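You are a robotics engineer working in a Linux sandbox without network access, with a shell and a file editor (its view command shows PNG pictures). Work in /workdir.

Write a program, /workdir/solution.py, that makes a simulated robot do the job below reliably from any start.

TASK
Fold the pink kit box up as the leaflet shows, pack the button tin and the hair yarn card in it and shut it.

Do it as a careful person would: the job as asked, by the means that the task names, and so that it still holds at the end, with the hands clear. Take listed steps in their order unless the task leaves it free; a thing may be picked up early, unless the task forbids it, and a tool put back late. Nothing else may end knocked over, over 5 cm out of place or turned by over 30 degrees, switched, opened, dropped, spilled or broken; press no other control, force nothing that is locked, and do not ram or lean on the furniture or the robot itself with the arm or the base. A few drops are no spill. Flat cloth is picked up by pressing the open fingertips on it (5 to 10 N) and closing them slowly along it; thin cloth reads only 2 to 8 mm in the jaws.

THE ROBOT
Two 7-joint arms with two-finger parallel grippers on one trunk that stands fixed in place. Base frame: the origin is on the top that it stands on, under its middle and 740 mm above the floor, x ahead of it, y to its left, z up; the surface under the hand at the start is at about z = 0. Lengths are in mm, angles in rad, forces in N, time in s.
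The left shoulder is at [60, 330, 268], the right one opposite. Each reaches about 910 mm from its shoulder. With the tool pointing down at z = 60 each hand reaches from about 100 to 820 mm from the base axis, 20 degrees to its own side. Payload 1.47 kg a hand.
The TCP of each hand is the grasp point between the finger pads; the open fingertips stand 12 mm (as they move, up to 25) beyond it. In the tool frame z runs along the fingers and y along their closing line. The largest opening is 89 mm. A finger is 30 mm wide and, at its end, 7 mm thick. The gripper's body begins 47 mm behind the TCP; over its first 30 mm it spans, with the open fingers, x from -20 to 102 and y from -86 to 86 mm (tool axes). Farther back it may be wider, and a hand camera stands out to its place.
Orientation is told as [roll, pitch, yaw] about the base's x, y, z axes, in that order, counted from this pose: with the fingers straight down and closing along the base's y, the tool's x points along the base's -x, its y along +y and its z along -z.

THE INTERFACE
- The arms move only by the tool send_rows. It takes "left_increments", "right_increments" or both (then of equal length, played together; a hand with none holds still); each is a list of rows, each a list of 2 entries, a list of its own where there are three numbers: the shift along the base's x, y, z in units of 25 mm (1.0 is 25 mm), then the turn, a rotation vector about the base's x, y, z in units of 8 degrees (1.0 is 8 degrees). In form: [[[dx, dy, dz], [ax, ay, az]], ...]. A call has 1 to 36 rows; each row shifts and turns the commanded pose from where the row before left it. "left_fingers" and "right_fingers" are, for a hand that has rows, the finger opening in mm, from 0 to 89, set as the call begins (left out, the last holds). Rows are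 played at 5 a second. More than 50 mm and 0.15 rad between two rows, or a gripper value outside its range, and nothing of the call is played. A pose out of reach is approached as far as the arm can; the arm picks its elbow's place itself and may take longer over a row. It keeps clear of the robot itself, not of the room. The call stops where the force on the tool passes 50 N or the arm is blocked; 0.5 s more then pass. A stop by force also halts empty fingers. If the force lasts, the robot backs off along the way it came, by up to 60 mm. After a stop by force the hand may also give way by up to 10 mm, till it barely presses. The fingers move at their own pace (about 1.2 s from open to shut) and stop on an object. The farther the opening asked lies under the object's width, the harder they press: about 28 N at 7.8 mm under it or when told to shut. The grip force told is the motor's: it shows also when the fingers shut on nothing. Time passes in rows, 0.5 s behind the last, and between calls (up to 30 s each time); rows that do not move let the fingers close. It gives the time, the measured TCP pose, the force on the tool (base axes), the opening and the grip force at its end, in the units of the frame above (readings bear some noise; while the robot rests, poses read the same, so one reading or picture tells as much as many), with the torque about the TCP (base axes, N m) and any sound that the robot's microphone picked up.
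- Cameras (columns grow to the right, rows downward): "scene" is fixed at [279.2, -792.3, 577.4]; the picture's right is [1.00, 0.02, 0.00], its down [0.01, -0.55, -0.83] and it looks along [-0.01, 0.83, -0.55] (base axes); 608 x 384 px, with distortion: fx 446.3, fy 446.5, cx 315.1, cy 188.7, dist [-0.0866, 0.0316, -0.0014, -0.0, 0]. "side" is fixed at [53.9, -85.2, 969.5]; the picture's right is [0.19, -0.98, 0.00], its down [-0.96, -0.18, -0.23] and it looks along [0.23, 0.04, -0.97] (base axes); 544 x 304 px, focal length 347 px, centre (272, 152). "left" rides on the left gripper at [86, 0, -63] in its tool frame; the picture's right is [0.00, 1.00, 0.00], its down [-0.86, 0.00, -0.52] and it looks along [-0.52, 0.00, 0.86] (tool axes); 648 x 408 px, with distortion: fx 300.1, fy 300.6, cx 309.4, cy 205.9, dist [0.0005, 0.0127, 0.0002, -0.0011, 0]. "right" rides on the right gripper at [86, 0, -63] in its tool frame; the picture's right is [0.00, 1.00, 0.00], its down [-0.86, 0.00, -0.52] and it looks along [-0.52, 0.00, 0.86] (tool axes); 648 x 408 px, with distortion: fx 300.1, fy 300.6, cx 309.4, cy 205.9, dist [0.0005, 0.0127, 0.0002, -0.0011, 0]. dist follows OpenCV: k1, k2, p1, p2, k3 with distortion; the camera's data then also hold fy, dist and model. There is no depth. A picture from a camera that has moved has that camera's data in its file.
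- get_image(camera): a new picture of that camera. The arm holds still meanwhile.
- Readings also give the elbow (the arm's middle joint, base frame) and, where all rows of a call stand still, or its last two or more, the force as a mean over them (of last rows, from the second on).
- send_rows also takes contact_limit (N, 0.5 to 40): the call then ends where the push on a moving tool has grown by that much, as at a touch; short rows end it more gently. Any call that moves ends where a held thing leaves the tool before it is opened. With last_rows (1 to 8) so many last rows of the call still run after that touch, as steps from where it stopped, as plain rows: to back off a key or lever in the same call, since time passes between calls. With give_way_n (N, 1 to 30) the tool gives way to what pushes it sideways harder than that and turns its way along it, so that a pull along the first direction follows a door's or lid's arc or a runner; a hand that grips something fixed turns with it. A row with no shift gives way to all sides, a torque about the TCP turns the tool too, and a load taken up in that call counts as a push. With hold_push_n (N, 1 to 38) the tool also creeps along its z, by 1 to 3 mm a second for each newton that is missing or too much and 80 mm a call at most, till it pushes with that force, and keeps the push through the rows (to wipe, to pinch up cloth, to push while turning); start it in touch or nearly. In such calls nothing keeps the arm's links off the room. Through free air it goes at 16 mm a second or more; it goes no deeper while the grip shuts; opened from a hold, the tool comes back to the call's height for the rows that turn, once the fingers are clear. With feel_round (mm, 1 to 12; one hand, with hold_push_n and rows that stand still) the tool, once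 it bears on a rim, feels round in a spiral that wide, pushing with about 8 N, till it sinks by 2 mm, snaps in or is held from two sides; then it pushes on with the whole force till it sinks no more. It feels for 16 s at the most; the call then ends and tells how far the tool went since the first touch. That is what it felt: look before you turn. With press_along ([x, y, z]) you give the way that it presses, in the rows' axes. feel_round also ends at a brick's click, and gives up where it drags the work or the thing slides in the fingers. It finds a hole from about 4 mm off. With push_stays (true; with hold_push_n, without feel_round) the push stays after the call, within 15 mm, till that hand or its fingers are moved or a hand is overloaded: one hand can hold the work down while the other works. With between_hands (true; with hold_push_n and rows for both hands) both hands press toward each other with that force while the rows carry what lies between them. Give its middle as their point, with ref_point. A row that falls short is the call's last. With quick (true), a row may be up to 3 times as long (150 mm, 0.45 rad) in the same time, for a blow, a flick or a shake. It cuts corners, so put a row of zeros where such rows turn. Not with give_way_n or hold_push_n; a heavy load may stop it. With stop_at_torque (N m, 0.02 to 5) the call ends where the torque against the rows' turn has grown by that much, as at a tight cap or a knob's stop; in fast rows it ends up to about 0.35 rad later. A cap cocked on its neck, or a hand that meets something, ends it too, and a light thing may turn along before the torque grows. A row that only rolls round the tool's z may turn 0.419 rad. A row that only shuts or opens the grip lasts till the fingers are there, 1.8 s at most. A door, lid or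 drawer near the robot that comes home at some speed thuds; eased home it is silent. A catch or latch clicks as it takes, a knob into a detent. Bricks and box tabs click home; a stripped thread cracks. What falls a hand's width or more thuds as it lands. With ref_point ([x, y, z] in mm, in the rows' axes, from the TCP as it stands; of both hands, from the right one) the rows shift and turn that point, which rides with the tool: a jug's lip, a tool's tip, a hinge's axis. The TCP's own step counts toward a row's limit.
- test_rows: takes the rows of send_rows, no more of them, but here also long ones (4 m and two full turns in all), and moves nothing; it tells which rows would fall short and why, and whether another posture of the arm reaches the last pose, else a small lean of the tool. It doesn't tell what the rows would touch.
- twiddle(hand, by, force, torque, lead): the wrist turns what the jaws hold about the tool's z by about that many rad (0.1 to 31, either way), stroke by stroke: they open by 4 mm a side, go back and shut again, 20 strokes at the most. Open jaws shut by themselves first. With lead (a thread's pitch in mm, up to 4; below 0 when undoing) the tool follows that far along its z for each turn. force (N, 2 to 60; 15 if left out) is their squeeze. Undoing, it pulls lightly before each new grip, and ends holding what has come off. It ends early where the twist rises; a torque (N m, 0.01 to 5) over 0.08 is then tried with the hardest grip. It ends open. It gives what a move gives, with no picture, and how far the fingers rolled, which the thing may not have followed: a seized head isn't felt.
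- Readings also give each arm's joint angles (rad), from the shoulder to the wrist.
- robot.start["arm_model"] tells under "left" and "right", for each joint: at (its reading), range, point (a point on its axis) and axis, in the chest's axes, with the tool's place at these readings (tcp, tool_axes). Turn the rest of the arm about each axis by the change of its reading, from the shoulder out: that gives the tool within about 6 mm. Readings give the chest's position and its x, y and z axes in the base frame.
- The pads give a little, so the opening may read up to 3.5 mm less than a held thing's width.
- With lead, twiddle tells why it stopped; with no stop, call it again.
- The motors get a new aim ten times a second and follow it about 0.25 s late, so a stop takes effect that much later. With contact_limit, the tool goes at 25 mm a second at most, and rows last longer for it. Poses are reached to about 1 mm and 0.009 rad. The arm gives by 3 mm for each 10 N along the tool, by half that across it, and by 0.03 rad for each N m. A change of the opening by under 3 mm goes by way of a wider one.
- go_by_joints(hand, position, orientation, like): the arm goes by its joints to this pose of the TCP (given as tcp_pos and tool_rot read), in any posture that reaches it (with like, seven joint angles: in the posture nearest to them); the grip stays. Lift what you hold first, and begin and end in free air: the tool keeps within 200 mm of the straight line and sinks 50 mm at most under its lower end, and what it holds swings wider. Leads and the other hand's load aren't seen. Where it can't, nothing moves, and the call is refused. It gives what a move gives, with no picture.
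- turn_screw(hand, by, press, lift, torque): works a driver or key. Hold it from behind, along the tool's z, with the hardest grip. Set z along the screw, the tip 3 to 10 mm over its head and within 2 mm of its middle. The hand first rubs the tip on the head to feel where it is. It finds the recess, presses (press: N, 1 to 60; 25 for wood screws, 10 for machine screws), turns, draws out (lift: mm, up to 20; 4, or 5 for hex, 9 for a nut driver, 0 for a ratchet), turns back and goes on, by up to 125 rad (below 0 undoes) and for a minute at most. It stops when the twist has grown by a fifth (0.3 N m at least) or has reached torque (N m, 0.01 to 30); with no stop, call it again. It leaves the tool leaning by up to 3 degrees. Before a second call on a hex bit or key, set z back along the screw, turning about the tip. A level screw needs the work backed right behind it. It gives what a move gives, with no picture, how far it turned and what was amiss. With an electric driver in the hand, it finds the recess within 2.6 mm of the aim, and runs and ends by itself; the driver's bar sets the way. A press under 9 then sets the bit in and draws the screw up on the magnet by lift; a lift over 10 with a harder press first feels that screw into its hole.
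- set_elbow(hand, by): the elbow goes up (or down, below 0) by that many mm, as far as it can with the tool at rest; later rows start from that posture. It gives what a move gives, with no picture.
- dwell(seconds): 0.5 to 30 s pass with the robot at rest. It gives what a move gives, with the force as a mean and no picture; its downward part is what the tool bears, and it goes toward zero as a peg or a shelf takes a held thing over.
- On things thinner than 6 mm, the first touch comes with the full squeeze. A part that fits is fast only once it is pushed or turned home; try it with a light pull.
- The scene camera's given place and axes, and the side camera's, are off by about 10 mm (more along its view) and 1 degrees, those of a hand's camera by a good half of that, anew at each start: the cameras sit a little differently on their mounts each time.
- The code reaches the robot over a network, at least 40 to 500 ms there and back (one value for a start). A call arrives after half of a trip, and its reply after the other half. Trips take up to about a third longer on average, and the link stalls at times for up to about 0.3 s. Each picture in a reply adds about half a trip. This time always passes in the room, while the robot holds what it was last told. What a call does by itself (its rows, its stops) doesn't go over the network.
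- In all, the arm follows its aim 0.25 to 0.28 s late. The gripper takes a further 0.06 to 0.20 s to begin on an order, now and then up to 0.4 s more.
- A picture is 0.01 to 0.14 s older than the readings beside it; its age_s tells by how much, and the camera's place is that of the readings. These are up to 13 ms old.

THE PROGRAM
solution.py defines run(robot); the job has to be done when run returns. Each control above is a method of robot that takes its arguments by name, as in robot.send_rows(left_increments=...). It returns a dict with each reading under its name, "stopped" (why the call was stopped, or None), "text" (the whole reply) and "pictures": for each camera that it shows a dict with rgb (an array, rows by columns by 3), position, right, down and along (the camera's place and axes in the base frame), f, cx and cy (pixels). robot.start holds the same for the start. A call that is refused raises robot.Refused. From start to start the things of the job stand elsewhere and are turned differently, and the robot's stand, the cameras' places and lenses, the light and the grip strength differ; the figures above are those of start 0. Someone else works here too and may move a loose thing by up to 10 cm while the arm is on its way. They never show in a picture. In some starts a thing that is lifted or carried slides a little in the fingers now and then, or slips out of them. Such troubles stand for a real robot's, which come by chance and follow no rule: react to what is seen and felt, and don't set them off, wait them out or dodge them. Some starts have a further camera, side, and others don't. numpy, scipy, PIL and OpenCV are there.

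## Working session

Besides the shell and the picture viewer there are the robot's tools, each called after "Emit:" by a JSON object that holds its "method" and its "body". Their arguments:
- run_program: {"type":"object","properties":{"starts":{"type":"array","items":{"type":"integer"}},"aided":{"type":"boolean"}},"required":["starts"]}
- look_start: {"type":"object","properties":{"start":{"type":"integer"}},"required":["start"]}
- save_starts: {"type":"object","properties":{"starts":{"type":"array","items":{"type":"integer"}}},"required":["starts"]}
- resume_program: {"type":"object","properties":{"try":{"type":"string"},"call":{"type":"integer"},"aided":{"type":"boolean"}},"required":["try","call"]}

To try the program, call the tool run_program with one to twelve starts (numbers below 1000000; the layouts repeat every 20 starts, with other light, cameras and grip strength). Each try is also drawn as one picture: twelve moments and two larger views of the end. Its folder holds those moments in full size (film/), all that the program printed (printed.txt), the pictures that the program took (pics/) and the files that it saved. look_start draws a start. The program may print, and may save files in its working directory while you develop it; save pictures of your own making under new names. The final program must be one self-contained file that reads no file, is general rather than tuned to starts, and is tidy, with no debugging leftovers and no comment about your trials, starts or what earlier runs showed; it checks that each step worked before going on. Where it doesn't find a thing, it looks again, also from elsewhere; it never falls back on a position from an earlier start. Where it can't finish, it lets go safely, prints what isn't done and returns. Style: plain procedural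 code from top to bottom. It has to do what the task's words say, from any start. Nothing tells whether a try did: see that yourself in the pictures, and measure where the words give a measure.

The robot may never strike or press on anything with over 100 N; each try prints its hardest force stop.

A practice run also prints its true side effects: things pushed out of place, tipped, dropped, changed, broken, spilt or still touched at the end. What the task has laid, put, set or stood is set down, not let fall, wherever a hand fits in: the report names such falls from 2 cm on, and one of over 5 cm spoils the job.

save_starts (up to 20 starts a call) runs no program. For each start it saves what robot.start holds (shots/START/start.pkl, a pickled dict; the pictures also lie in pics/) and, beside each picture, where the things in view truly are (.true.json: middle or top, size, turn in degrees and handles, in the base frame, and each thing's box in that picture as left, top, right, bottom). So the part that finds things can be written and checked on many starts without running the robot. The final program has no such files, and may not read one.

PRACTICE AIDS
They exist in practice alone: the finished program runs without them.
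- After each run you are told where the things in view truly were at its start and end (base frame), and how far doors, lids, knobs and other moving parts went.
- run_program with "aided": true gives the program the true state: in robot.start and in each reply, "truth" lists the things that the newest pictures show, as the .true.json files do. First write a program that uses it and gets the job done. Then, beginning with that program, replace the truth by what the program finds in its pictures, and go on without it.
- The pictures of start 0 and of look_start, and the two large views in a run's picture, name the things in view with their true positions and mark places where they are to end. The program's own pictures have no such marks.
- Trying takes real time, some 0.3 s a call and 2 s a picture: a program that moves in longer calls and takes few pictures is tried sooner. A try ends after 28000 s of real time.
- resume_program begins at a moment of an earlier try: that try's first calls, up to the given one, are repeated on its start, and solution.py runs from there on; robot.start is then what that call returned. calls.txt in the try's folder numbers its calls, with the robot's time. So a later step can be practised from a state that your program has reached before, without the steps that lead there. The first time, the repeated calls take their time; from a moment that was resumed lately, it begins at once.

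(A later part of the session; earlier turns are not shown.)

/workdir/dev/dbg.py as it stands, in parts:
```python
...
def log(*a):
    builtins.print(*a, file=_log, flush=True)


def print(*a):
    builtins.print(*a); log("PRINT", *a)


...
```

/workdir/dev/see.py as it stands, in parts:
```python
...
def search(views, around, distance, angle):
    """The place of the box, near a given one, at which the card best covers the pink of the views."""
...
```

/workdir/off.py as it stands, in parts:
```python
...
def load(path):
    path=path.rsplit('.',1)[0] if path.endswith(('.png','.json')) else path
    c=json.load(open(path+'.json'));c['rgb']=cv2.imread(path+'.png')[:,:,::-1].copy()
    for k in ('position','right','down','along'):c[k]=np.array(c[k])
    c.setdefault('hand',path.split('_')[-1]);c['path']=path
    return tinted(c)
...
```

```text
truly, at the start (base frame, mm): pink kit box middle [185.0, -101.0, 2.0], turned -170.0 degrees; button tin middle [390.0, 6.0, 10.0], turned -73.0 degrees; pink kit box inside top [185.0, -103.0, 3.0], turned -170.0 degrees; hair yarn card middle [396.0, -154.0, 10.0], turned -131.0 degrees; kit box leaflet middle [572.0, -188.0, 133.0], turned -99.0 degrees; pink kit box left lid wing middle [308.0, -281.0, 2.0], turned to 0.0 degrees (shut 90.0, open 0.0); pink kit box left front ear middle [266.0, 17.0, 2.0], turned to -0.0 degrees (shut 90.0, open 0.0); pink kit box left back ear middle [301.0, -182.0, 2.0], turned to 0.0 degrees (shut 90.0, open 0.0); thumb nut middle [334.0, 220.0, 8.0], turned -99.0 degrees; pink kit box lid flap middle [234.0, -382.0, 2.0], turned to 0.0 degrees (shut 90.0, open 0.0); pink kit box left side middle [284.0, -84.0, 2.0], turned to -0.0 degrees (shut 90.0, open 0.0); pink kit box lid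 middle [219.0, -293.0, 2.0], turned to 0.0 degrees (shut 90.0, open 0.0); white mast rod middle [393.0, 301.0, 53.0], turned -99.0 degrees; thick mast rod middle [339.0, 310.0, 54.0], turned -99.0 degrees; pink kit box wall top middle [163.0, 24.0, 2.0], turned to -0.0 degrees (shut 90.0, open 0.0); pink kit box front wall middle [168.0, -2.0, 2.0], turned to -0.0 degrees (shut 90.0, open 0.0)
truly, at the end (base frame, mm): pink kit box middle [344.0, -91.0, 2.0], turned -173.0 degrees; button tin middle [313.0, -99.0, 13.0], turned -66.0 degrees; pink kit box inside top [344.0, -93.0, 3.0], turned -173.0 degrees; hair yarn card middle [367.0, -91.0, 13.0], turned 97.0 degrees; thick mast rod middle [339.0, 310.0, 54.0], turned -99.0 degrees; kit box leaflet middle [572.0, -188.0, 133.0], turned -99.0 degrees; thumb nut middle [334.0, 220.0, 8.0], turned -99.0 degrees; thread stand leaflet middle [648.0, 418.0, 133.0], turned -99.0 degrees; pin block middle [294.0, 317.0, 10.0], turned -99.0 degrees; spool pin middle [240.0, 326.0, 40.0], turned -99.0 degrees; pink kit box left back ear middle [403.0, -158.0, 25.0], turned to 89.4 degrees (shut 90.0, open 0.0); pink kit box back wall middle [353.0, -168.0, 25.0], turned to 87.4 degrees (shut 90.0, open 0.0); pink kit box wall top middle [335.0, -18.0, 50.0], turned to 74.3 degrees (shut 90.0, open 0.0); thread guide ring middle [208.0, 224.0, 6.0], turned -99.0 degrees; pink kit box front wall middle [335.0, -15.0, 25.0], turned to 89.6 degrees (shut 90.0, open 0.0); pink kit box inner wall middle [336.0, -22.0, 27.0], turned to 104.5 degrees (shut 90.0, open 0.0)
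truly, parts that move: pink kit box left lid wing turns from 90 (shut) to 0 (open) degrees: 0 at the start, 0 to 154.7 on the way, 87.7 at the end; pink kit box left front ear turns from 90 (shut) to 0 (open) degrees: -0 at the start, -74 to 160.6 on the way, 89.6 at the end; pink kit box left back ear turns from 90 (shut) to 0 (open) degrees: 0 at the start, -73.9 to 158.9 on the way, 89.4 at the end; pink kit box lid flap turns from 90 (shut) to 0 (open) degrees: 0 at the start, 0 to 142.9 on the way, 85.5 at the end; pink kit box left side turns from 90 (shut) to 0 (open) degrees: -0 at the start, -0 to 159.5 on the way, 89.5 at the end; pink kit box lid turns from 90 (shut) to 0 (open) degrees: 0 at the start, -0.4 to 94.5 on the way, 94.2 at the end; pink kit box wall top turns from 90 (shut) to 0 (open) degrees: -0 at the start, -1 to 80.6 on the way, 74.3 at the end; pink kit box front wall turns from 90 (shut) to 0 (open) degrees: -0 at the start, -0.2 to 90.6 on the way, 89.6 at the end
FLAP_BEND 142
Stopped: the lid does not stay shut. Not done: shut the lid.

start 13: the program ran to its end; ended at 1819 s after 776 calls; force stops 2, the hardest at 55 N; side effects: none; picture: runs/050_start13/film.png
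truly, at the start (base frame, mm): pink kit box middle [246.0, -44.0, 2.0], turned 148.0 degrees; button tin middle [458.0, 49.0, 10.0], turned 34.0 degrees; pink kit box inside top [245.0, -46.0, 3.0], turned 148.0 degrees; hair yarn card middle [408.0, -122.0, 10.0], turned -101.0 degrees; kit box leaflet middle [607.0, -152.0, 133.0], turned -99.0 degrees; pink kit box inner wall middle [329.0, 85.0, 2.0], turned to 0.0 degrees (shut 90.0, open 0.0); thumb nut middle [370.0, 255.0, 8.0], turned -99.0 degrees; pink kit box wall top middle [315.0, 63.0, 2.0], turned to -0.0 degrees (shut 90.0, open 0.0); white mast rod middle [428.0, 337.0, 53.0], turned -99.0 degrees; pink kit box left front ear middle [386.0, -12.0, 2.0], turned to -0.0 degrees (shut 90.0, open 0.0); thick mast rod middle [374.0, 345.0, 54.0], turned -99.0 degrees; pink kit box front wall middle [300.0, 40.0, 2.0], turned to -0.0 degrees (shut 90.0, open 0.0); pink kit box left side middle [331.0, -98.0, 2.0], turned to -0.0 degrees (shut 90.0, open 0.0); pink kit box left back ear middle [277.0, -182.0, 2.0], turned to 0.0 degrees (shut 90.0, open 0.0); spool pin middle [320.0, 354.0, 40.0], turned -99.0 degrees; pink kit box right front ear middle [217.0, 96.0, 2.0], turned to -0.0 degrees (shut 90.0, open 0.0)
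truly, at the end (base frame, mm): pink kit box middle [343.0, -92.0, 2.0], turned -172.0 degrees; button tin middle [311.0, -100.0, 13.0], turned 43.0 degrees; pink kit box inside top [344.0, -94.0, 3.0], turned -172.0 degrees; hair yarn card middle [362.0, -86.0, 13.0], turned 98.0 degrees; white mast rod middle [428.0, 337.0, 53.0], turned -99.0 degrees; thick mast rod middle [374.0, 345.0, 54.0], turned -99.0 degrees; thumb nut middle [370.0, 255.0, 8.0], turned -99.0 degrees; spool pin middle [320.0, 354.0, 40.0], turned -99.0 degrees; pin block middle [329.0, 352.0, 10.0], turned -99.0 degrees; kit box leaflet middle [607.0, -152.0, 133.0], turned -99.0 degrees; spool pin middle [275.0, 361.0, 40.0], turned -99.0 degrees; thread stand leaflet middle [683.0, 453.0, 133.0], turned -99.0 degrees; thread guide ring middle [244.0, 260.0, 6.0], turned -99.0 degrees; pink kit box left back ear middle [403.0, -158.0, 25.0], turned to 89.4 degrees (shut 90.0, open 0.0); spool pin middle [231.0, 368.0, 40.0], turned -99.0 degrees; pink kit box left front ear middle [381.0, -13.0, 25.0], turned to 89.6 degrees (shut 90.0, open 0.0)
truly, parts that move: pink kit box inner wall turns from 90 (shut) to 0 (open) degrees: 0 at the start, 0 to 134.2 on the way, 104.6 at the end; pink kit box wall top turns from 90 (shut) to 0 (open) degrees: -0 at the start, -1 to 81.1 on the way, 74.2 at the end; pink kit box left front ear turns from 90 (shut) to 0 (open) degrees: -0 at the start, -71 to 159.7 on the way, 89.6 at the end; pink kit box front wall turns from 90 (shut) to 0 (open) degrees: -0 at the start, -4.3 to 90.7 on the way, 89.6 at the end; pink kit box left side turns from 90 (shut) to 0 (open) degrees: -0 at the start, -0 to 158.6 on the way, 89.5 at the end; pink kit box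 left back ear turns from 90 (shut) to 0 (open) degrees: 0 at the start, -71 to 160.1 on the way, 89.4 at the end; pink kit box right front ear turns from 90 (shut) to 0 (open) degrees: -0 at the start, -70.8 to 161.2 on the way, 89.6 at the end; pink kit box right side turns from 90 (shut) to 0 (open) degrees: -0 at the start, -0 to 158.7 on the way, 90.1 at the end
FLAP_BEND 122
Setback: the left hand was stopped: stopped in row 3 (left hand): the force on the tool changed by as much as was asked; the commanded pose now lies on the row's line, as far along as the tool got
Setback: the right hand was stopped: stopped in row 4 (right hand): the force on the tool changed by as much as was asked; the commanded pose now lies on the row's line, as far along as the tool got
Setback: the right hand was stopped: stopped in row 14 (right hand): the force on the tool passed its limit at 54 N (the readings are from after the stop); the commanded pose is now the measured one
Setback: the right hand was stopped: stopped in row 14 (right hand): the force on the tool passed its limit at 55 N (the readings are from after the stop); the commanded pose is now the measured one
Stopped: the lid does not stay shut. Not done: shut the lid.

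start 14: the program ran to its end; ended at 1197 s after 616 calls; force stops 0; side effects: none; picture: runs/050_start14/film.png
truly, at the start (base frame, mm): pink kit box middle [292.0, -157.0, 2.0], turned 146.0 degrees; button tin middle [453.0, 79.0, 10.0], turned 11.0 degrees; pink kit box inside top [291.0, -158.0, 3.0], turned 146.0 degrees; hair yarn card middle [538.0, -70.0, 10.0], turned -67.0 degrees; pink kit box left back ear middle [319.0, -295.0, 2.0], turned to 0.0 degrees (shut 90.0, open 0.0); pink kit box left side middle [375.0, -213.0, 2.0], turned to -0.0 degrees (shut 90.0, open 0.0); pink kit box inner wall middle [378.0, -29.0, 2.0], turned to 0.0 degrees (shut 90.0, open 0.0); pink kit box wall top middle [363.0, -51.0, 2.0], turned to -0.0 degrees (shut 90.0, open 0.0); pink kit box front wall middle [348.0, -74.0, 2.0], turned to -0.0 degrees (shut 90.0, open 0.0); thumb nut middle [440.0, 184.0, 8.0], turned -99.0 degrees; pink kit box right front ear middle [267.0, -16.0, 2.0], turned to -0.0 degrees (shut 90.0, open 0.0); pink kit box left lid wing middle [255.0, -371.0, 2.0], turned to 0.0 degrees (shut 90.0, open 0.0); kit box leaflet middle [678.0, -223.0, 133.0], turned -99.0 degrees; pink kit box left front ear middle [432.0, -128.0, 2.0], turned to -0.0 degrees (shut 90.0, open 0.0); thread guide ring middle [315.0, 189.0, 6.0], turned -99.0 degrees; pink kit box back wall middle [236.0, -240.0, 2.0], turned to -0.0 degrees (shut 90.0, open 0.0)
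truly, at the end (base frame, mm): pink kit box middle [337.0, -87.0, 2.0], turned -171.0 degrees; button tin middle [303.0, -95.0, 13.0], turned 19.0 degrees; pink kit box inside top [337.0, -89.0, 3.0], turned -171.0 degrees; hair yarn card middle [358.0, -83.0, 13.0], turned 99.0 degrees; thick mast rod middle [445.0, 275.0, 54.0], turned -99.0 degrees; white mast rod middle [499.0, 266.0, 53.0], turned -99.0 degrees; spool pin middle [390.0, 283.0, 40.0], turned -99.0 degrees; thumb nut middle [440.0, 184.0, 8.0], turned -99.0 degrees; spool pin middle [346.0, 290.0, 40.0], turned -99.0 degrees; pin block middle [400.0, 282.0, 10.0], turned -99.0 degrees; spool pin middle [301.0, 297.0, 40.0], turned -99.0 degrees; kit box leaflet middle [678.0, -223.0, 133.0], turned -99.0 degrees; thread guide ring middle [315.0, 189.0, 6.0], turned -99.0 degrees; thread stand base middle [395.0, 439.0, 14.0], turned -99.0 degrees; thread stand leaflet middle [754.0, 382.0, 133.0], turned -99.0 degrees; pink kit box left back ear middle [398.0, -152.0, 25.0], turned to 89.4 degrees (shut 90.0, open 0.0)
truly, parts that move: pink kit box left back ear turns from 90 (shut) to 0 (open) degrees: 0 at the start, -75 to 162.9 on the way, 89.4 at the end; pink kit box left side turns from 90 (shut) to 0 (open) degrees: -0 at the start, -0 to 159.8 on the way, 89.6 at the end; pink kit box inner wall turns from 90 (shut) to 0 (open) degrees: 0 at the start, 0 to 126.7 on the way, 104.5 at the end; pink kit box wall top turns from 90 (shut) to 0 (open) degrees: -0 at the start, -1 to 81.2 on the way, 74.3 at the end; pink kit box front wall turns from 90 (shut) to 0 (open) degrees: -0 at the start, -0.1 to 90.7 on the way, 89.6 at the end; pink kit box right front ear turns from 90 (shut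) to 0 (open) degrees: -0 at the start, -71.8 to 158.8 on the way, 89.6 at the end; pink kit box left lid wing turns from 90 (shut) to 0 (open) degrees: 0 at the start, 0 to 153 on the way, 87.7 at the end; pink kit box left front ear turns from 90 (shut) to 0 (open) degrees: -0 at the start, -75 to 158.9 on the way, 89.6 at the end
FLAP_BEND 132
The box is folded, packed and shut.
```

```bash
cd /workdir
for s in 1 4; do echo == $s; tail -6 runs/050_start$s/log.txt | cut -c1-200; done; for s in 0 3 5 13; do echo == $s; grep -B1 -E "passed its limit|leant" runs/050_start$s/log.txt | grep -v PRINT | cut -c1-150; done; for s in 0 2 3 5 6 8 9 10 13 14; do echo == $s $(grep -E "FIT.*flap" runs/050_start$s/log.txt | sed 's/.*flap/flap/' | cut -c1-20); grep -E "FIT.*lid" runs/050_start$s/log.txt | sed 's/.*err/err/' | cut -c1-110 | head -2; done
```

```text
== 1
[17] look_down/hover | r 323.6 -90.0 234.9 F -0.5 0.6 -0.2 j -1.4 -1.1 1.3 POSTURE -1.4 -1.1 1.3 1.8 0.9 2.2 2.9 z418   
[19] calibrate | r 216.1 -129.1 117.8 F -0.8 0.3 -0.7 POSTURE -0.4 -1.6 1.1 2.8 1.1 1.8 3.1 z273   
[21] calibrate | r 220.3 -125.2 118.8 F -0.8 -0.1 0.3 POSTURE -0.6 -1.9 1.0 2.7 1.2 2.1 3.1 z209  ["right hand out of reach, approached as far as the arm can: row 2 (row 2: the arm would meet the robo
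PRINT Stopped: the right hand was stopped: out of reach. Not done: find the blank, clear the table, fold the sides, fold the ears, lock the front wall, fold the wings and the flap, raise the back wall
[22] go_home | r 220.3 -125.3 118.8 F 0.5 0.5 0.8 j -0.6 -1.9 1.1 POSTURE -0.6 -1.9 1.1 2.7 1.2 2.1 3.1 z209  ["right hand out of reach, approached as far as the arm can: row 1 (row 1: the arm would m
[23] go_home | r 220.3 -125.3 118.8 F -0.4 -0.3 -0.9 j -0.6 -1.9 1.1 POSTURE -0.6 -1.9 1.1 2.7 1.2 2.1 3.1 z209   
== 4
[17] look_down/hover | r 319.4 -91.8 234.2 F -0.3 0.3 0.1 j -1.4 -1.1 1.3 POSTURE -1.4 -1.1 1.3 1.9 0.9 2.2 2.9 z421   
[19] calibrate | r 221.6 -129.1 120.1 F -0.3 -0.0 -0.6 POSTURE -0.4 -1.6 1.1 2.7 1.1 1.8 3.1 z284   
[21] calibrate | r 224.3 -125.5 120.2 F -0.2 -1.2 -1.3 POSTURE -0.6 -1.8 1.1 2.7 1.2 2.0 3.1 z223  ["right hand out of reach, approached as far as the arm can: row 2 (row 2: the arm would meet the rob
PRINT Stopped: the right hand was stopped: out of reach. Not done: find the blank, clear the table, fold the sides, fold the ears, lock the front wall, fold the wings and the flap, raise the back wall
[22] go_home | r 224.4 -125.7 125.0 F 1.0 0.4 0.1 j -0.6 -1.8 1.0 POSTURE -0.6 -1.8 1.0 2.7 1.2 2.0 3.1 z226  ["right hand out of reach, approached as far as the arm can: row 2 (row 2: the arm would m
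[23] go_home | r 224.3 -125.8 124.9 F 0.1 1.1 -0.7 j -0.6 -1.8 1.0 POSTURE -0.6 -1.8 1.0 2.7 1.2 2.0 3.1 z224   
== 0
[582] push_lid_down/go_home | r 102.3 -337.6 241.2 F -0.0 -0.8 0.4 j 0.0 -0.1 -0.2   
[583] shut_lid/push_lid_down | r -4.0 -315.1 116.8 F -0.2 0.2 2.2 STOP stopped in row 11 (right hand): the force on the tool passed its limit at 50 N 
--
[601] hold_front/bear_down | l 46.6 83.6 47.9 F -4.6 5.2 21.2   
[602] shut_lid/push_lid_down | r 1.9 -296.0 102.0 F 0.5 0.6 -0.4 STOP stopped in row 14 (right hand): the force on the tool passed its limit at 55 N (
--
[620] hold_front/bear_down | l 45.3 84.5 47.7 F -4.5 4.7 21.0   
[621] shut_lid/push_lid_down | r -16.7 -237.7 57.5 F 0.5 -0.4 -0.1  ['the right wrist leant on something, up to 8 N'] 
== 3
[633] push_lid_down/go_home | r 107.1 -338.2 239.8 F 0.5 -0.7 -0.1 j -0.0 -0.1 -0.1   
[634] shut_lid/push_lid_down | r -13.3 -311.6 115.6 F -0.7 -0.4 -0.3 STOP stopped in row 11 (right hand): the force on the tool passed its limit at 50
== 5
[631] push_lid_down/go_home | r 102.0 -336.7 240.4 F 0.5 -0.7 -0.4 j 0.0 -0.1 -0.2   
[632] shut_lid/push_lid_down | r 0.0 -292.5 103.2 F -0.3 1.0 -1.8 STOP stopped in row 14 (right hand): the force on the tool passed its limit at 55 N 
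--
[650] hold_front/bear_down | l 44.3 85.0 47.9 F -5.5 5.5 21.2   
[651] shut_lid/push_lid_down | r 0.8 -303.2 103.6 F 0.5 1.2 -0.5 STOP stopped in row 14 (right hand): the force on the tool passed its limit at 55 N (
--
[669] hold_front/bear_down | l 44.1 84.6 47.4 F -4.4 5.0 21.7   
[670] shut_lid/push_lid_down | r -16.2 -238.7 59.8 F 0.5 -1.0 -0.1  ['the right wrist leant on something, up to 6 N'] 
== 13
[656] push_lid_down/go_home | r 100.7 -338.2 240.6 F 0.8 -0.2 0.3 j -0.0 -0.1 -0.1   
[657] shut_lid/push_lid_down | r 1.5 -290.9 104.3 F 0.4 0.6 0.1 STOP stopped in row 14 (right hand): the force on the tool passed its limit at 54 N (t
--
[676] hold_front/bear_down | l 44.8 84.3 47.3 F -4.8 4.5 21.2   
[677] shut_lid/push_lid_down | r 0.7 -292.4 101.8 F 0.3 1.0 0.4 STOP stopped in row 14 (right hand): the force on the tool passed its limit at 55 N (t
== 0 flap 76.8(75.9)+-0.4
err 0.3 -0.6 -0.2 ag 0.92 n183 d0.23 bw 35.3(33.5)+-0.8 lid -1.8(-0.2)+-1.2 | 
err 0.6 -0.5 -0.3 ag 0.91 n183 d0.22 bw 35.4(33.4)+-0.8 lid -2.1(-0.2)+-1.3 | 
== 2 flap 70.8(68.7)+-0.5
err -0.0 0.3 0.2 ag 0.98 n165 d0.28 bw 84.5(87.4)+-0.5 lid 94.6(93.8)+-0.4 | 
== 3 flap 70.0(69.5)+-0.5
err 1.6 0.3 -0.9 ag 0.95 n168 d0.33 bw 37.2(29.9)+-0.9 lid 1.3(7.1)+-1.2 | 
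err 1.7 1.1 -0.4 ag 0.86 n126 d0.32 bw 84.6(87.5)+-0.8 lid 17.5(94.4)+-1.3 | 
== 5 flap 82.1(80.7)+-0.4
err 0.2 -0.9 0.1 ag 0.91 n179 d0.22 bw 34.5(33.5)+-0.8 lid -0.9(-0.2)+-1.2 | 
err 0.5 -0.7 -0.0 ag 0.89 n172 d0.22 bw 34.4(33.4)+-0.8 lid -0.9(-0.2)+-1.3 | 
== 6 flap 77.0(75.7)+-0.4
err 0.6 0.2 -0.2 ag 0.75 n114 d0.31 bw 88.0(87.4)+-1.0 lid 12.4(93.7)+-6.5 | 
err 0.6 0.3 -0.1 ag 0.91 n136 d0.28 bw 89.0(87.4)+-0.5 lid 23.1(94.2)+-29.7 | 
== 8 flap 83.2(81.2)+-0.4
err 1.0 -0.2 0.2 ag 0.97 n164 d0.28 bw 87.2(87.2)+-0.5 lid 93.2(91.9)+-0.4 | 
== 9 flap 75.8(73.7)+-0.5
err 0.2 0.6 0.4 ag 0.93 n161 d0.28 bw 83.7(87.4)+-0.5 lid 95.1(93.6)+-0.4 | 
== 10 flap 81.7(80.3)+-0.4
err 1.5 -0.9 -0.1 ag 0.79 n126 d0.31 bw 86.8(87.2)+-0.8 lid 17.7(91.8)+-1.6 | 
err 1.2 -0.9 -0.1 ag 0.94 n117 d0.30 bw 87.8(87.4)+-0.6 lid 22.2(94.5)+-29.9 | 
== 13 flap 72.7(71.4)+-0.4
err 0.8 -0.2 -0.3 ag 0.89 n167 d0.19 bw 35.7(33.9)+-0.9 lid -1.7(-0.2)+-1.4 | 
err 0.7 -0.0 -0.3 ag 0.91 n172 d0.19 bw 35.4(33.7)+-0.9 lid -1.4(-0.3)+-1.4 | 
== 14 flap 74.1(74.9)+-0.5
err 0.6 1.6 0.6 ag 0.92 n166 d0.27 bw 84.2(87.4)+-0.4 lid 95.0(94.2)+-0.4 | 
```

```bash
cd /workdir; sed -n 2,4p runs/050_start1/log.txt | cut -c1-150; sed -n 11,14p runs/050_start1/log.txt | cut -c1-150; for s in 0 2 3 5; do grep -E "^\[1[6-9]\]" runs/050_start$s/log.txt | head -2| cut -c1-140; done; echo; cat runs/050*/log.txt | grep NEAR | grep -oE "NEAR \w+ \{'\w+': \(-?[0-9]+" | awk '{k=$2$3; v=substr($4,2)+0; n[k]++; if(!(k in m)||v<m[k])m[k]=v} END{for(k in n)print k,n[k],m[k]}'; grep -h "POSTURE" runs/050*/log.txt | awk '{print $2,$4}' | sort | uniq -c | sort -rn | head -20; grep -h leant runs/050*/log.txt | cut -c1-160 | grep -v push_lid
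```

```text
STAGE 0 calibrate at call 0 t=0.0 real -0 clock 02:30:20
[1] calibrate/go_home | r 501.4 -400.1 252.4 F 0.5 -0.3 0.6 w88.8 g0.1 j -1.8 -0.7 1.3   
[2] calibrate/go_home | r 501.4 -400.1 252.3 F 0.8 0.1 -0.2 w88.8 g0.1 j -1.8 -0.7 1.3   
[15] calibrate/go_home | l 482.7 240.3 242.2 F 0.1 0.3 0.7 j 0.8 -0.2 -0.6   
[16] calibrate/go_home | l 482.8 240.7 242.1 F 0.5 -0.3 0.0 j 0.2 -0.1 0.0   
[17] look_down/hover | r 323.6 -90.0 234.9 F -0.5 0.6 -0.2 j -1.4 -1.1 1.3 POSTURE -1.4 -1.1 1.3 1.8 0.9 2.2 2.9 z418   
[19] calibrate | r 216.1 -129.1 117.8 F -0.8 0.3 -0.7 POSTURE -0.4 -1.6 1.1 2.8 1.1 1.8 3.1 z273   
[16] calibrate/go_home | l 482.0 240.4 240.0 F -0.3 0.2 0.0 j 0.2 -0.1 -0.0   
[17] look_down/hover | r 320.9 -89.3 234.3 F -0.5 0.7 0.0 j 0.3 0.0 0.2   
[16] calibrate/go_home | l 480.2 240.5 242.1 F 0.3 0.4 0.2 j 0.4 -0.2 -0.2   
[17] look_down/hover | r 319.1 -89.3 232.5 F -0.1 0.3 0.1 j 0.4 0.0 0.1   
[16] calibrate/go_home | l 479.9 239.9 240.3 F 0.0 1.0 -0.4 j 0.4 -0.2 -0.2   
[17] look_down/hover | r 318.8 -90.4 232.1 F -0.4 0.5 0.1 j 0.6 0.0 -0.1   
[16] calibrate/go_home | l 479.4 239.0 243.5 F -0.4 0.2 0.3 j 0.4 -0.2 -0.2   
[17] look_down/hover | r 320.8 -88.3 232.7 F -0.2 0.6 -0.1 j 0.3 0.0 0.2   

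left{'mast': 4 5
    196 lift_edge/nudge r
    102 press/nudge r
     79 lift_edge/nudge l
     70 bend_back_ears/bend_ear r
     66 press/nudge l
     47 hold/bear_down l
     32 hold/lower l
     28 bend_over/lower r
     22 push_lid_down/ease r
     22 bend_back_ears/square_side r
     20 make_front_wall/raise_front_wall l
     20 fold_upright/bend_over r
     18 bear_down/nudge l
     15 hold/hover l
     15 fold_upright/rise l
     11 square_side/lower r
     11 square_side/hover r
     11 fold_ears/rise r
     11 bend_ear/lower r
     11 bend_ear/hover r
```

```bash
cd /workdir; grep -B3 -A3 "PRINT Setback" runs/050_start9/log.txt | cut -c1-330; grep -B14 "PRINT Setback" runs/050_start8/log.txt | cut -c1-150;  grep -B3 -m2 "PRINT Setback" runs/050_start13/log.txt | cut -c1-130
```

```text
[416] press/nudge | r 39.0 -205.3 4.9 F -6.1 -1.7 22.5   
[417] hold/bear_down | r 39.0 -205.3 4.9 F -8.7 -2.1 28.6   
[418] bend_over/hover | l -129.0 -202.9 112.6 F -0.8 0.3 0.8 j 0.9 0.3 0.6  ['left hand out of reach, approached as far as the arm can: row 16 (row 16: the arm would meet the other arm; short by 5.0 mm and 0.0 rad)'] 
PRINT Setback: the left hand was stopped: out of reach
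[419] fold_upright/go_home | l -129.0 -202.9 113.4 F -0.1 -1.2 0.3 j 0.9 0.3 0.6  ['left hand out of reach, approached as far as the arm can: row 1 (row 1: the arm would meet the other arm; short by 11.0 mm and 0.0 rad)'] 
[421] fold_upright/rise | r 37.0 -204.6 84.2 F 0.2 -0.1 0.9   
[422] fold_upright/go_home | r 225.6 -418.6 236.6 F 0.5 -0.7 0.3 j 0.2 -0.1 -0.3   
[277] make_front_wall/raise_front_wall | l 0.2 140.4 73.1 F 0.2 0.2 -0.1   iw=20.7 wt=24.1 fw=37.8 ffe=82.8 nfe=85.3
[278] make_front_wall/roll_inner_wall | l 39.0 168.4 74.2 F 0.9 0.7 -0.4 w49.1 g0.1   fw=36.8
[279] make_front_wall/roll_inner_wall | l 38.7 59.5 38.1 F 0.7 1.7 4.5 w50.0 g1.3   ffe=95.3 wt=62.2 iw=37.8 fw=90.7 ns=86.9 nfe=95.3
[280] make_front_wall/roll_inner_wall | l 37.8 60.1 31.8 F 0.6 0.4 2.0 w45.9 g2.1 STOP stopped in row 3 (left hand): the held thing left the tool; the
[281] make_front_wall/roll_inner_wall | l 38.0 60.4 30.6 F -1.2 0.8 4.8 w45.9 g1.9   wt=71.7
[282] make_front_wall/roll_inner_wall | l 38.1 61.9 25.7 F 0.4 1.6 3.9 w39.6 g2.3   ffe=93.1 wt=84.6 iw=41.2 fs=88.7 ns=88.7
[283] make_front_wall/roll_inner_wall | l 37.9 64.7 21.7 F 0.8 4.0 4.7 w32.4 g4.0   ffe=90.0 wt=96.4 fw=88.2 iw=43.2 fs=90.0 ns=90.0 nfe=90.0
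[284] make_front_wall/roll_inner_wall | l 37.5 66.1 20.1 F 1.5 3.2 2.6 w29.5 g4.6   iw=49.3
[285] make_front_wall/roll_inner_wall | l 36.7 68.8 18.6 F 3.3 3.2 1.1 w23.0 g4.2   wt=97.4 iw=60.2
[286] make_front_wall/roll_inner_wall | l 36.0 69.1 18.6 F 3.9 -0.7 5.2 w21.8 g16.2   wt=96.7 iw=62.0
[287] make_front_wall/roll_inner_wall | l 36.3 69.5 19.0 F 0.3 -3.4 11.0 w21.8 g27.1   
[288] roll_inner_wall/rise | r -4.6 -17.1 64.3 F -1.2 -0.7 -0.1   wt=96.0 iw=63.3
[289] roll_inner_wall/grip | l 36.4 69.9 19.0 F 0.4 -3.7 10.8 w21.4 g27.1   
[290] roll_inner_wall/grip | l 36.4 69.7 19.4 F -0.5 1.1 1.9 w19.6 g21.3   wt=88.2 iw=74.6
PRINT Setback: the inner wall is not pinched against the front wall
[201] bend_front_ears/bend_ear | l -113.7 99.2 20.3 F 0.0 -0.1 -0.3   nfe=-35.3
[202] bend_front_ears/bend_ear | l -67.1 107.1 20.3 F -0.7 0.4 0.4   nfe=43.6 ns=92.2
[203] bend_front_ears/bend_ear | l -64.1 105.7 19.4 F -0.6 1.0 0.1 STOP stopped in row 3 (left hand): the force on the tool change
PRINT Setback: the left hand was stopped: stopped in row 3 (left hand): the force on the tool changed by as much as was asked; the
--
[232] bend_ear/lower | r -135.3 -97.5 19.9 F -0.4 -0.3 0.0 POSTURE 0.5 -0.4 0.1 3.0 0.3 0.8 -2.8 z558   
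[233] bend_back_ears/bend_ear | r -77.1 -107.5 19.3 F -3.2 -0.4 1.2   nbe=22.9 wt=1.8 iw=2.7 fw=-4.2 bw=-4.5 ns=104.2 lid=4.5
[234] bend_back_ears/bend_ear | r -71.5 -106.1 18.5 F -1.4 -1.8 0.8 STOP stopped in row 4 (right hand): the force on the tool chan
PRINT Setback: the right hand was stopped: stopped in row 4 (right hand): the force on the tool changed by as much as was asked; t
```

```bash
cd /workdir; python3 - <<'E'
import pickle,glob,re,numpy as np
for s in range(20):
    try: d=pickle.load(open(f'shots/{s}/start.pkl','rb'))
    except Exception as e: continue
    if abs(d['right_joint angles'][6]+2.5)>0.6 or abs(d['left_joint angles'][6]+2.5)>0.6: print(s,'L',d['left_joint angles'],'R',d['right_joint angles'],d['right_tcp_pos'],d['right_tool_rot'])
for s in (0,2,3,5,6,8,9,10,13,14):
    L=open(f'runs/050_start{s}/log.txt').read().splitlines()
    rest=[re.search(r'(\w\w [\d.]+\([\d.]+\))',l).group(1) for l in L if 'FIT' in l and re.search(r' (fs|ns) [\d.]+\(',l)][:2]
    def mx(key,part):
        v=[float(m.group(1)) for l in L if part in l for m in [re.search(key+r'=([-\d.]+)',l)] if m]
        return max(v) if v else None
    F=lambda part:max([np.hypot(*map(float,re.search(r' F (\S+) (\S+)',l).groups())) for l in L if part in l and ' F ' in l])
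    wt=[(l.split()[1].split('/')[-2 if '/' in l.split()[1] else 0][:9],re.search(r'wt=([-\d.]+)',l).group(1)) for l in L if re.search(r'wt=[78]',l)]
    print(s,rest,'front',mx('fs','front_ears/bend_ear'),mx('ns','front_ears/bend_ear'),round(F('front_ears/bend_ear')),'back',mx('fs','back_ears/bend_ear'),mx('ns','back_ears/bend_ear'),round(F('back_ears/bend_ear')),wt[-4:])
E
grep -E "back_ears/bend_ear" runs/050_start2/log.txt | tail -7 | cut -c1-150 | sed 's/POSTURE.* z[0-9]*//'
```

```text
1 L [0.326, 0.253, 0.356, 1.436, -0.087, 1.47, -2.461] R [-1.253, -0.407, 0.723, 2.14, 0.272, 1.323, 2.499] [422.1, -482.1, 294.3] [0.0, 0.0, 0.0]
4 L [0.459, 0.08, 0.192, 1.754, -0.016, 1.309, -2.487] R [-1.258, -0.394, 0.754, 2.238, 0.284, 1.213, 2.494] [420.7, -483.2, 256.4] [0.0, 0.0, 0.0]
0 ['fs 89.9(89.0)', 'ns 90.2(89.5)'] front 90.6 91.9 1 back 92.0 92.0 1 [('slide_box', '75.7'), ('raise_bac', '76.5'), ('bring_box', '75.7'), ('slide_box', '74.1')]
2 ['fs 89.5(88.3)', 'ns 88.7(88.2)'] front 91.8 91.8 1 back 91.5 92.0 2 [('slide_box', '77.0'), ('slide_box', '75.0'), ('raise_bac', '77.7'), ('slide_box', '76.3')]
3 ['fs 89.3(88.6)', 'ns 90.4(89.1)'] front 91.9 91.9 1 back 91.9 92.0 1 [('slide_box', '77.1'), ('slide_box', '75.1'), ('bring_box', '74.1'), ('slide_box', '72.5')]
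5 ['fs 90.0(89.2)', 'ns 90.3(88.8)'] front 91.9 90.3 1 back 91.9 91.9 2 [('bring_box', '77.1'), ('slide_box', '75.5'), ('bend_back', '76.2'), ('slide_box', '74.6')]
6 ['fs 89.5(89.3)', 'ns 90.2(89.0)'] front 91.3 91.8 1 back 91.6 92.0 1 [('bring_box', '76.5'), ('slide_box', '74.9'), ('raise_bac', '76.1'), ('slide_box', '73.9')]
8 ['fs 90.1(88.7)', 'ns 89.5(88.4)'] front 91.9 91.9 1 back 91.9 92.0 1 [('roll_inne', '72.1'), ('press_tab', '75.0'), ('press_tab', '80.6'), ('raise_bac', '81.9')]
9 ['fs 88.6(87.8)', 'ns 89.1(88.5)'] front 91.7 91.8 2 back 91.7 92.0 1 [('slide_box', '77.2'), ('slide_box', '75.0'), ('raise_bac', '76.7'), ('slide_box', '75.4')]
10 ['fs 90.5(88.8)', 'ns 89.9(89.3)'] front 91.9 91.6 1 back 91.8 92.0 1 [('slide_box', '75.0'), ('raise_bac', '76.8'), ('bring_box', '76.1'), ('slide_box', '74.5')]
13 ['fs 91.3(90.8)', 'ns 90.9(90.3)'] front 91.4 92.2 1 back 91.9 104.2 3 [('slide_box', '75.5'), ('raise_bac', '77.1'), ('raise_bac', '76.3'), ('slide_box', '74.6')]
14 ['fs 89.4(89.1)', 'ns 89.3(88.7)'] front 91.9 91.9 1 back 92.0 92.0 1 [('press_tab', '79.6'), ('slide_box', '77.6'), ('slide_box', '75.5'), ('slide_box', '74.2')]
[221] bend_back_ears/bend_ear | r 22.6 -28.5 74.9 F 0.0 0.4 0.3   fbe=83.6
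[228] bend_back_ears/bend_ear | r -77.7 -107.3 19.0 F -1.0 -0.2 -0.1   nbe=39.8 ns=92.0
[229] bend_back_ears/bend_ear | r -40.4 -95.5 16.2 F -0.0 -0.6 -0.2    nbe=79.5
[230] bend_back_ears/bend_ear | r -31.8 -62.4 15.2 F 0.0 -0.3 0.0    nbe=124.4 ns=89.3
[231] bend_back_ears/bend_ear | r -33.1 -39.4 12.8 F 0.4 -0.3 -0.1    nbe=145.9 ns=86.7
[232] bend_back_ears/bend_ear | r -43.1 -33.7 13.1 F 0.4 -0.5 0.1    nbe=158.7 ns=84.1
[233] bend_back_ears/bend_ear | r -26.1 -30.1 75.6 F 1.3 1.0 0.8   nbe=83.8 ns=78.0
```

```bash
cd /workdir; ls; wc -l dev/*.py; cat mk.sh last.sh ed.py; cat dev/lib.py
```

```text
__pycache__
dev
ed.py
last.sh
layouts.py
mk.sh
montage.py
off.py
old
pics
rect.py
runs
shots
solution.py
start0
v
   17 dev/c1.py
  207 dev/dbg.py
   29 dev/e1.py
   38 dev/e2.py
   23 dev/e3.py
   23 dev/e4.py
   32 dev/e5.py
   27 dev/e6.py
   20 dev/e7.py
   28 dev/e8.py
  213 dev/fold.py
  573 dev/job.py
  206 dev/lib.py
  112 dev/look.py
   34 dev/m1.py
    9 dev/m2.py
    9 dev/m3.py
   28 dev/m4.py
   24 dev/m5.py
   41 dev/m6.py
  225 dev/see.py
 1918 total
#!/bin/bash
# mk.sh [run stage] : dev build (optionally resuming at a stage); env STOP=n ; mk.sh final : clean build
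cd /workdir
cat dev/lib.py dev/see.py dev/look.py dev/job.py > solution.py
if [ "$1" != final ]; then
  cat dev/dbg.py >> solution.py
  [ -n "$STOP" ] && echo "STOP_AFTER = $STOP" >> solution.py
  [ -n "$2" ] && python3 -c "
import pickle,glob
b=open(glob.glob('runs/$1*/stage$2.pkl')[0],'rb').read();open('solution.py','a').write('RESUME = %r\n'%b);print('resume at call',pickle.loads(b)[1])"
  [ -n "$EXTRA" ] && cat $EXTRA >> solution.py
fi
python3 -m py_compile solution.py
#!/bin/bash
# last.sh [runprefix] : summary lines of logs
p=${1:-$(ls /workdir/runs | tail -1 | cut -c1-3)}
for d in /workdir/runs/$p*; do echo "== $(basename $d)"; grep -E "${PAT:-STAGE|FIT|SPOT|PRINT|STOP|NEAR|POSTURE|heard|Error}" $d/log.txt | cut -c1-${W:-190}; done
def sub(p, *pairs):
    p='/workdir/dev/'+p+'.py'
    s=open(p).read()
    for a,b in pairs:
        assert s.count(a)==1,(p,a,s.count(a))
        s=s.replace(a,b)
    open(p,'w').write(s)
def fun(p, name, new):
    """replace a top-level function"""
    import re
    p='/workdir/dev/'+p+'.py'
    s=open(p).read()
    m=re.search(r'^def '+name+r'\(.*?(?=^\S|\Z)', s[s.index('def '+name+'('):].replace('def '+name+'(','def '+name+'(',1), re.S|re.M) if False else None
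    i=s.index('\ndef '+name+'(')+1
    m=re.search(r'\n\n\n(?=\S)',s[i:])
    j=i+m.start() if m else len(s.rstrip('\n'))
    s=s[:i]+new.strip('\n')+s[j:]
    open(p,'w').write(s)
"""Folds the pink kit box from its flat blank, packs the button tin and the hair yarn card, and shuts the lid.

Lengths are in mm and angles in degrees. The box frame has its origin under the middle of the base panel, +Y towards
the front wall, -Y towards the lid and +X towards the far side. A place of the box is (x, y, yaw) in the base frame.
A pose of a hand is (x, y, z, yaw, lean towards x, lean towards y) in the base frame.
"""
from contextlib import suppress
from itertools import product

import cv2
import numpy as np
from scipy.ndimage import map_coordinates
from scipy.spatial.transform import Rotation

HANDS = ("left", "right")
DOWN = np.diag([-1.0, 1.0, -1.0])
UP = np.array([0.0, 0.0, 1.0])
ORIGIN = np.zeros(3)
MID_YAW = {"left": 145.0, "right": -145.0}
HOME = {"left": (480, 240, 265), "right": (500, -400, 265)}
EASY_JOINTS = {"left": (0.2, 0, 0, 2.1, 0, 1.1), "right": (-0.15, 0, 0, 2.1, 0, 1.1)}  # at home, with the elbow up
SHOULDER = {"left": (60, 330), "right": (60, -330)}
HEEL, TOE = (-15, 0), (15, 0)  # the ends of the fingertips' edge, away from the hand's camera and towards it

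S = {}  # what is known: the last reply, the hands' aims, the camera mounts, the box's place and its folds


class Setback(Exception):
    """An attempt has failed and may be made again."""


class Stuck(Exception):
    """A step cannot be finished."""


# ---------------------------------------------------------------- Frames and readings

def vec(*values):
    return np.array(values, float)


def turn(rotvec):
    return Rotation.from_rotvec(np.radians(rotvec)).as_matrix()


def rz(angle):
    return turn([0, 0, angle])


def to_base(point, box=None):
    box = S["box"] if box is None else box
    return np.asarray(point, float) @ rz(box[2]).T + vec(box[0], box[1], 0)


def to_box(point, box=None):
    box = S["box"] if box is None else box
    return (np.asarray(point, float) - vec(box[0], box[1], 0)) @ rz(box[2])


def axes(pose):
    return turn([-pose[5], pose[4], 0]) @ rz(pose[3]) @ DOWN


def within_wrist(yaw, hand):
    return (yaw - MID_YAW[hand] + 180) % 360 - 180 + MID_YAW[hand]


def measured(hand):
    R = Rotation.from_euler("xyz", S["last"][hand + "_tool_rot"]).as_matrix()
    side = np.hypot(R[0, 2], R[1, 2])
    lean = R[:2, 2] / max(side, 1e-9) * np.degrees(np.arctan2(side, R[2, 2]))
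    flat = turn([lean[1], -lean[0], 0]) @ R
    return vec(*S["last"][hand + "_tcp_pos"], within_wrist(np.degrees(np.arctan2(flat[1, 0], flat[0, 0])), hand), *lean)


def other(hand):
    return HANDS[hand == "left"]


def width(hand):
    return S["last"][hand + "_grip_width"]


def tip_length(opening):
    """How far the fingertips stand beyond the TCP; they swing on links."""
    return np.sqrt(55.0 ** 2 - (opening / 2 - 9.0) ** 2) - 29.9


def tip(hand, offset=(0, 0)):
    """Where the fingertips are, in the box frame."""
    pose = measured(hand)
    return to_box(pose[:3] + axes(pose) @ vec(*offset, tip_length(width(hand))))


def force(hand):
    """The force on a hand, in the box frame."""
    return np.array(S["last"].get(hand + "_mean force", S["last"][hand + "_wrist_force"])) @ rz(S["box"][2])


def heading(direction, hand):
    """The yaw, in the box frame, that puts a hand's camera on the given side of its fingers."""
    return within_wrist(np.degrees(np.arctan2(-direction[1], -direction[0])) + S["box"][2], hand) - S["box"][2]


def at(point, yaw=0, lean=(0, 0), opening=0, offset=(0, 0), box=None):
    """The pose that puts the fingertips, or a point offset from them in the tool's x and y, at a point of the box frame."""
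    box = S["box"] if box is None else box
    pose = vec(0, 0, 0, yaw + box[2], *(rz(box[2])[:2, :2] @ lean))
    pose[:3] = to_base(point, box) - axes(pose) @ vec(*offset, tip_length(opening))
    return pose


def shifted(pose, shift):
    return pose + vec(*(rz(S["box"][2]) @ shift), 0, 0, 0)


def polar(hinge, radius, angle, behind=0.0):
    """(Y, z) of a point on or behind a panel that is folded up by an angle from lying towards -Y."""
    a = np.radians(angle)
    return hinge[0] - radius * np.cos(a) - behind * np.sin(a), hinge[1] + radius * np.sin(a) - behind * np.cos(a)


# ---------------------------------------------------------------- Moving

def move(hand, path, step=40, swing=8, rest=0, opening=None, may_stop=False, **options):
    """Plays straight legs through the poses, on from the hand's last aim. Tells whether it came to the end."""
    poses = [S["aim"][hand]]
    for goal in path if isinstance(path, list) else [path]:
        leg = goal - poses[-1]
        rows = max(1, int(np.ceil(max(np.linalg.norm(leg[:3]) / step, (abs(leg[3]) + np.hypot(*leg[4:])) / swing))))
        poses += list(np.linspace(poses[-1], goal, rows + 1)[1:])
    poses += poses[-1:] * rest
    if opening is not None:
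        options[hand + "_fingers"] = float(opening)
    for first in range(0, len(poses) - 1, 36):
        part = poses[first:first + 37]
        options[hand + "_increments"] = [
            [((b - a)[:3] / 25).tolist(), (np.degrees(Rotation.from_matrix(axes(b) @ axes(a).T).as_rotvec()) / 8).tolist()]
            for a, b in zip(part, part[1:])]
        reply = S["last"] = S["robot"].send_rows(**options)
        S["aim"][hand] = part[-1]
        if reply["stopped"] or "short by" in reply["text"]:
            S["aim"][hand] = measured(hand)
            if not may_stop:
                raise Setback(f"the {hand} hand was stopped: {reply['stopped'] or 'out of reach'}")
            return False
    return True


def go(hand, path, **options):
    """A move that is counted from the measured pose."""
    S["aim"][hand] = measured(hand)
    return move(hand, path, **options)


def nudge(hand, shift, step=4, rest=2, **options):
    return move(hand, shifted(S["aim"][hand], shift), step=step, rest=rest, **options)


def grip(hand, opening):
    move(hand, S["aim"][hand], opening=opening, may_stop=True)


def press(hand, newtons):
    """Sinks in small steps till the fingertips bear on what is under them."""
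    for _ in range(14):
        lack = newtons - force(hand)[2]
        if lack < 0.15 * newtons:
            return
        nudge(hand, -UP * np.clip(lack * 0.22, 0.8, 3.0))
    raise Setback("nothing is felt under the fingers")


def lower(hand, pose):
    """Comes down to a pose that should be free, and stops at a touch."""
    go(hand, pose, step=5, contact_limit=8)


def rise(hand, height):
    pose = measured(hand)
    if tip(hand)[2] < height - 3:
        go(hand, shifted(pose, UP * (height - tip(hand)[2])), step=25, may_stop=True)


def go_home(hand, yaw=None):
    """Up and out to the hand's own side of the table, where it has room to turn and to bring its elbow up."""
    pose, way = measured(hand), np.sign(MID_YAW[hand])
    up = pose + vec(0, 0, max(0.0, 150 - pose[2]), 0, 0, 0)
    home, turned = (vec(*HOME[hand], way * np.clip(way * a, 35, 280), 0, 0) for a in (pose[3], pose[3] if yaw is None else yaw))
    if np.linalg.norm(turned - pose) > 12:
        go(hand, [up, home, turned], may_stop=True)
    joints = S["last"][hand + "_joint angles"]
    if abs(joints[2]) > 0.5:
        here = {"position": S["last"][hand + "_tcp_pos"], "orientation": S["last"][hand + "_tool_rot"]}
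        with suppress(S["robot"].Refused):
            S["last"] = S["robot"].go_by_joints(hand=hand, like=[*EASY_JOINTS[hand], joints[6]], **here)


def hover(hand, pose, height=110, opening=0):
    """Comes to rest over a pose, with the fingertips at about the given height."""
    if abs(pose[3] - measured(hand)[3]) > 65:
        go_home(hand, pose[3])
    start, over = measured(hand), pose.copy()
    over[2] = height + 24
    start[2] = max(start[2], over[2])
    go(hand, [start, over], rest=2, opening=opening)
```

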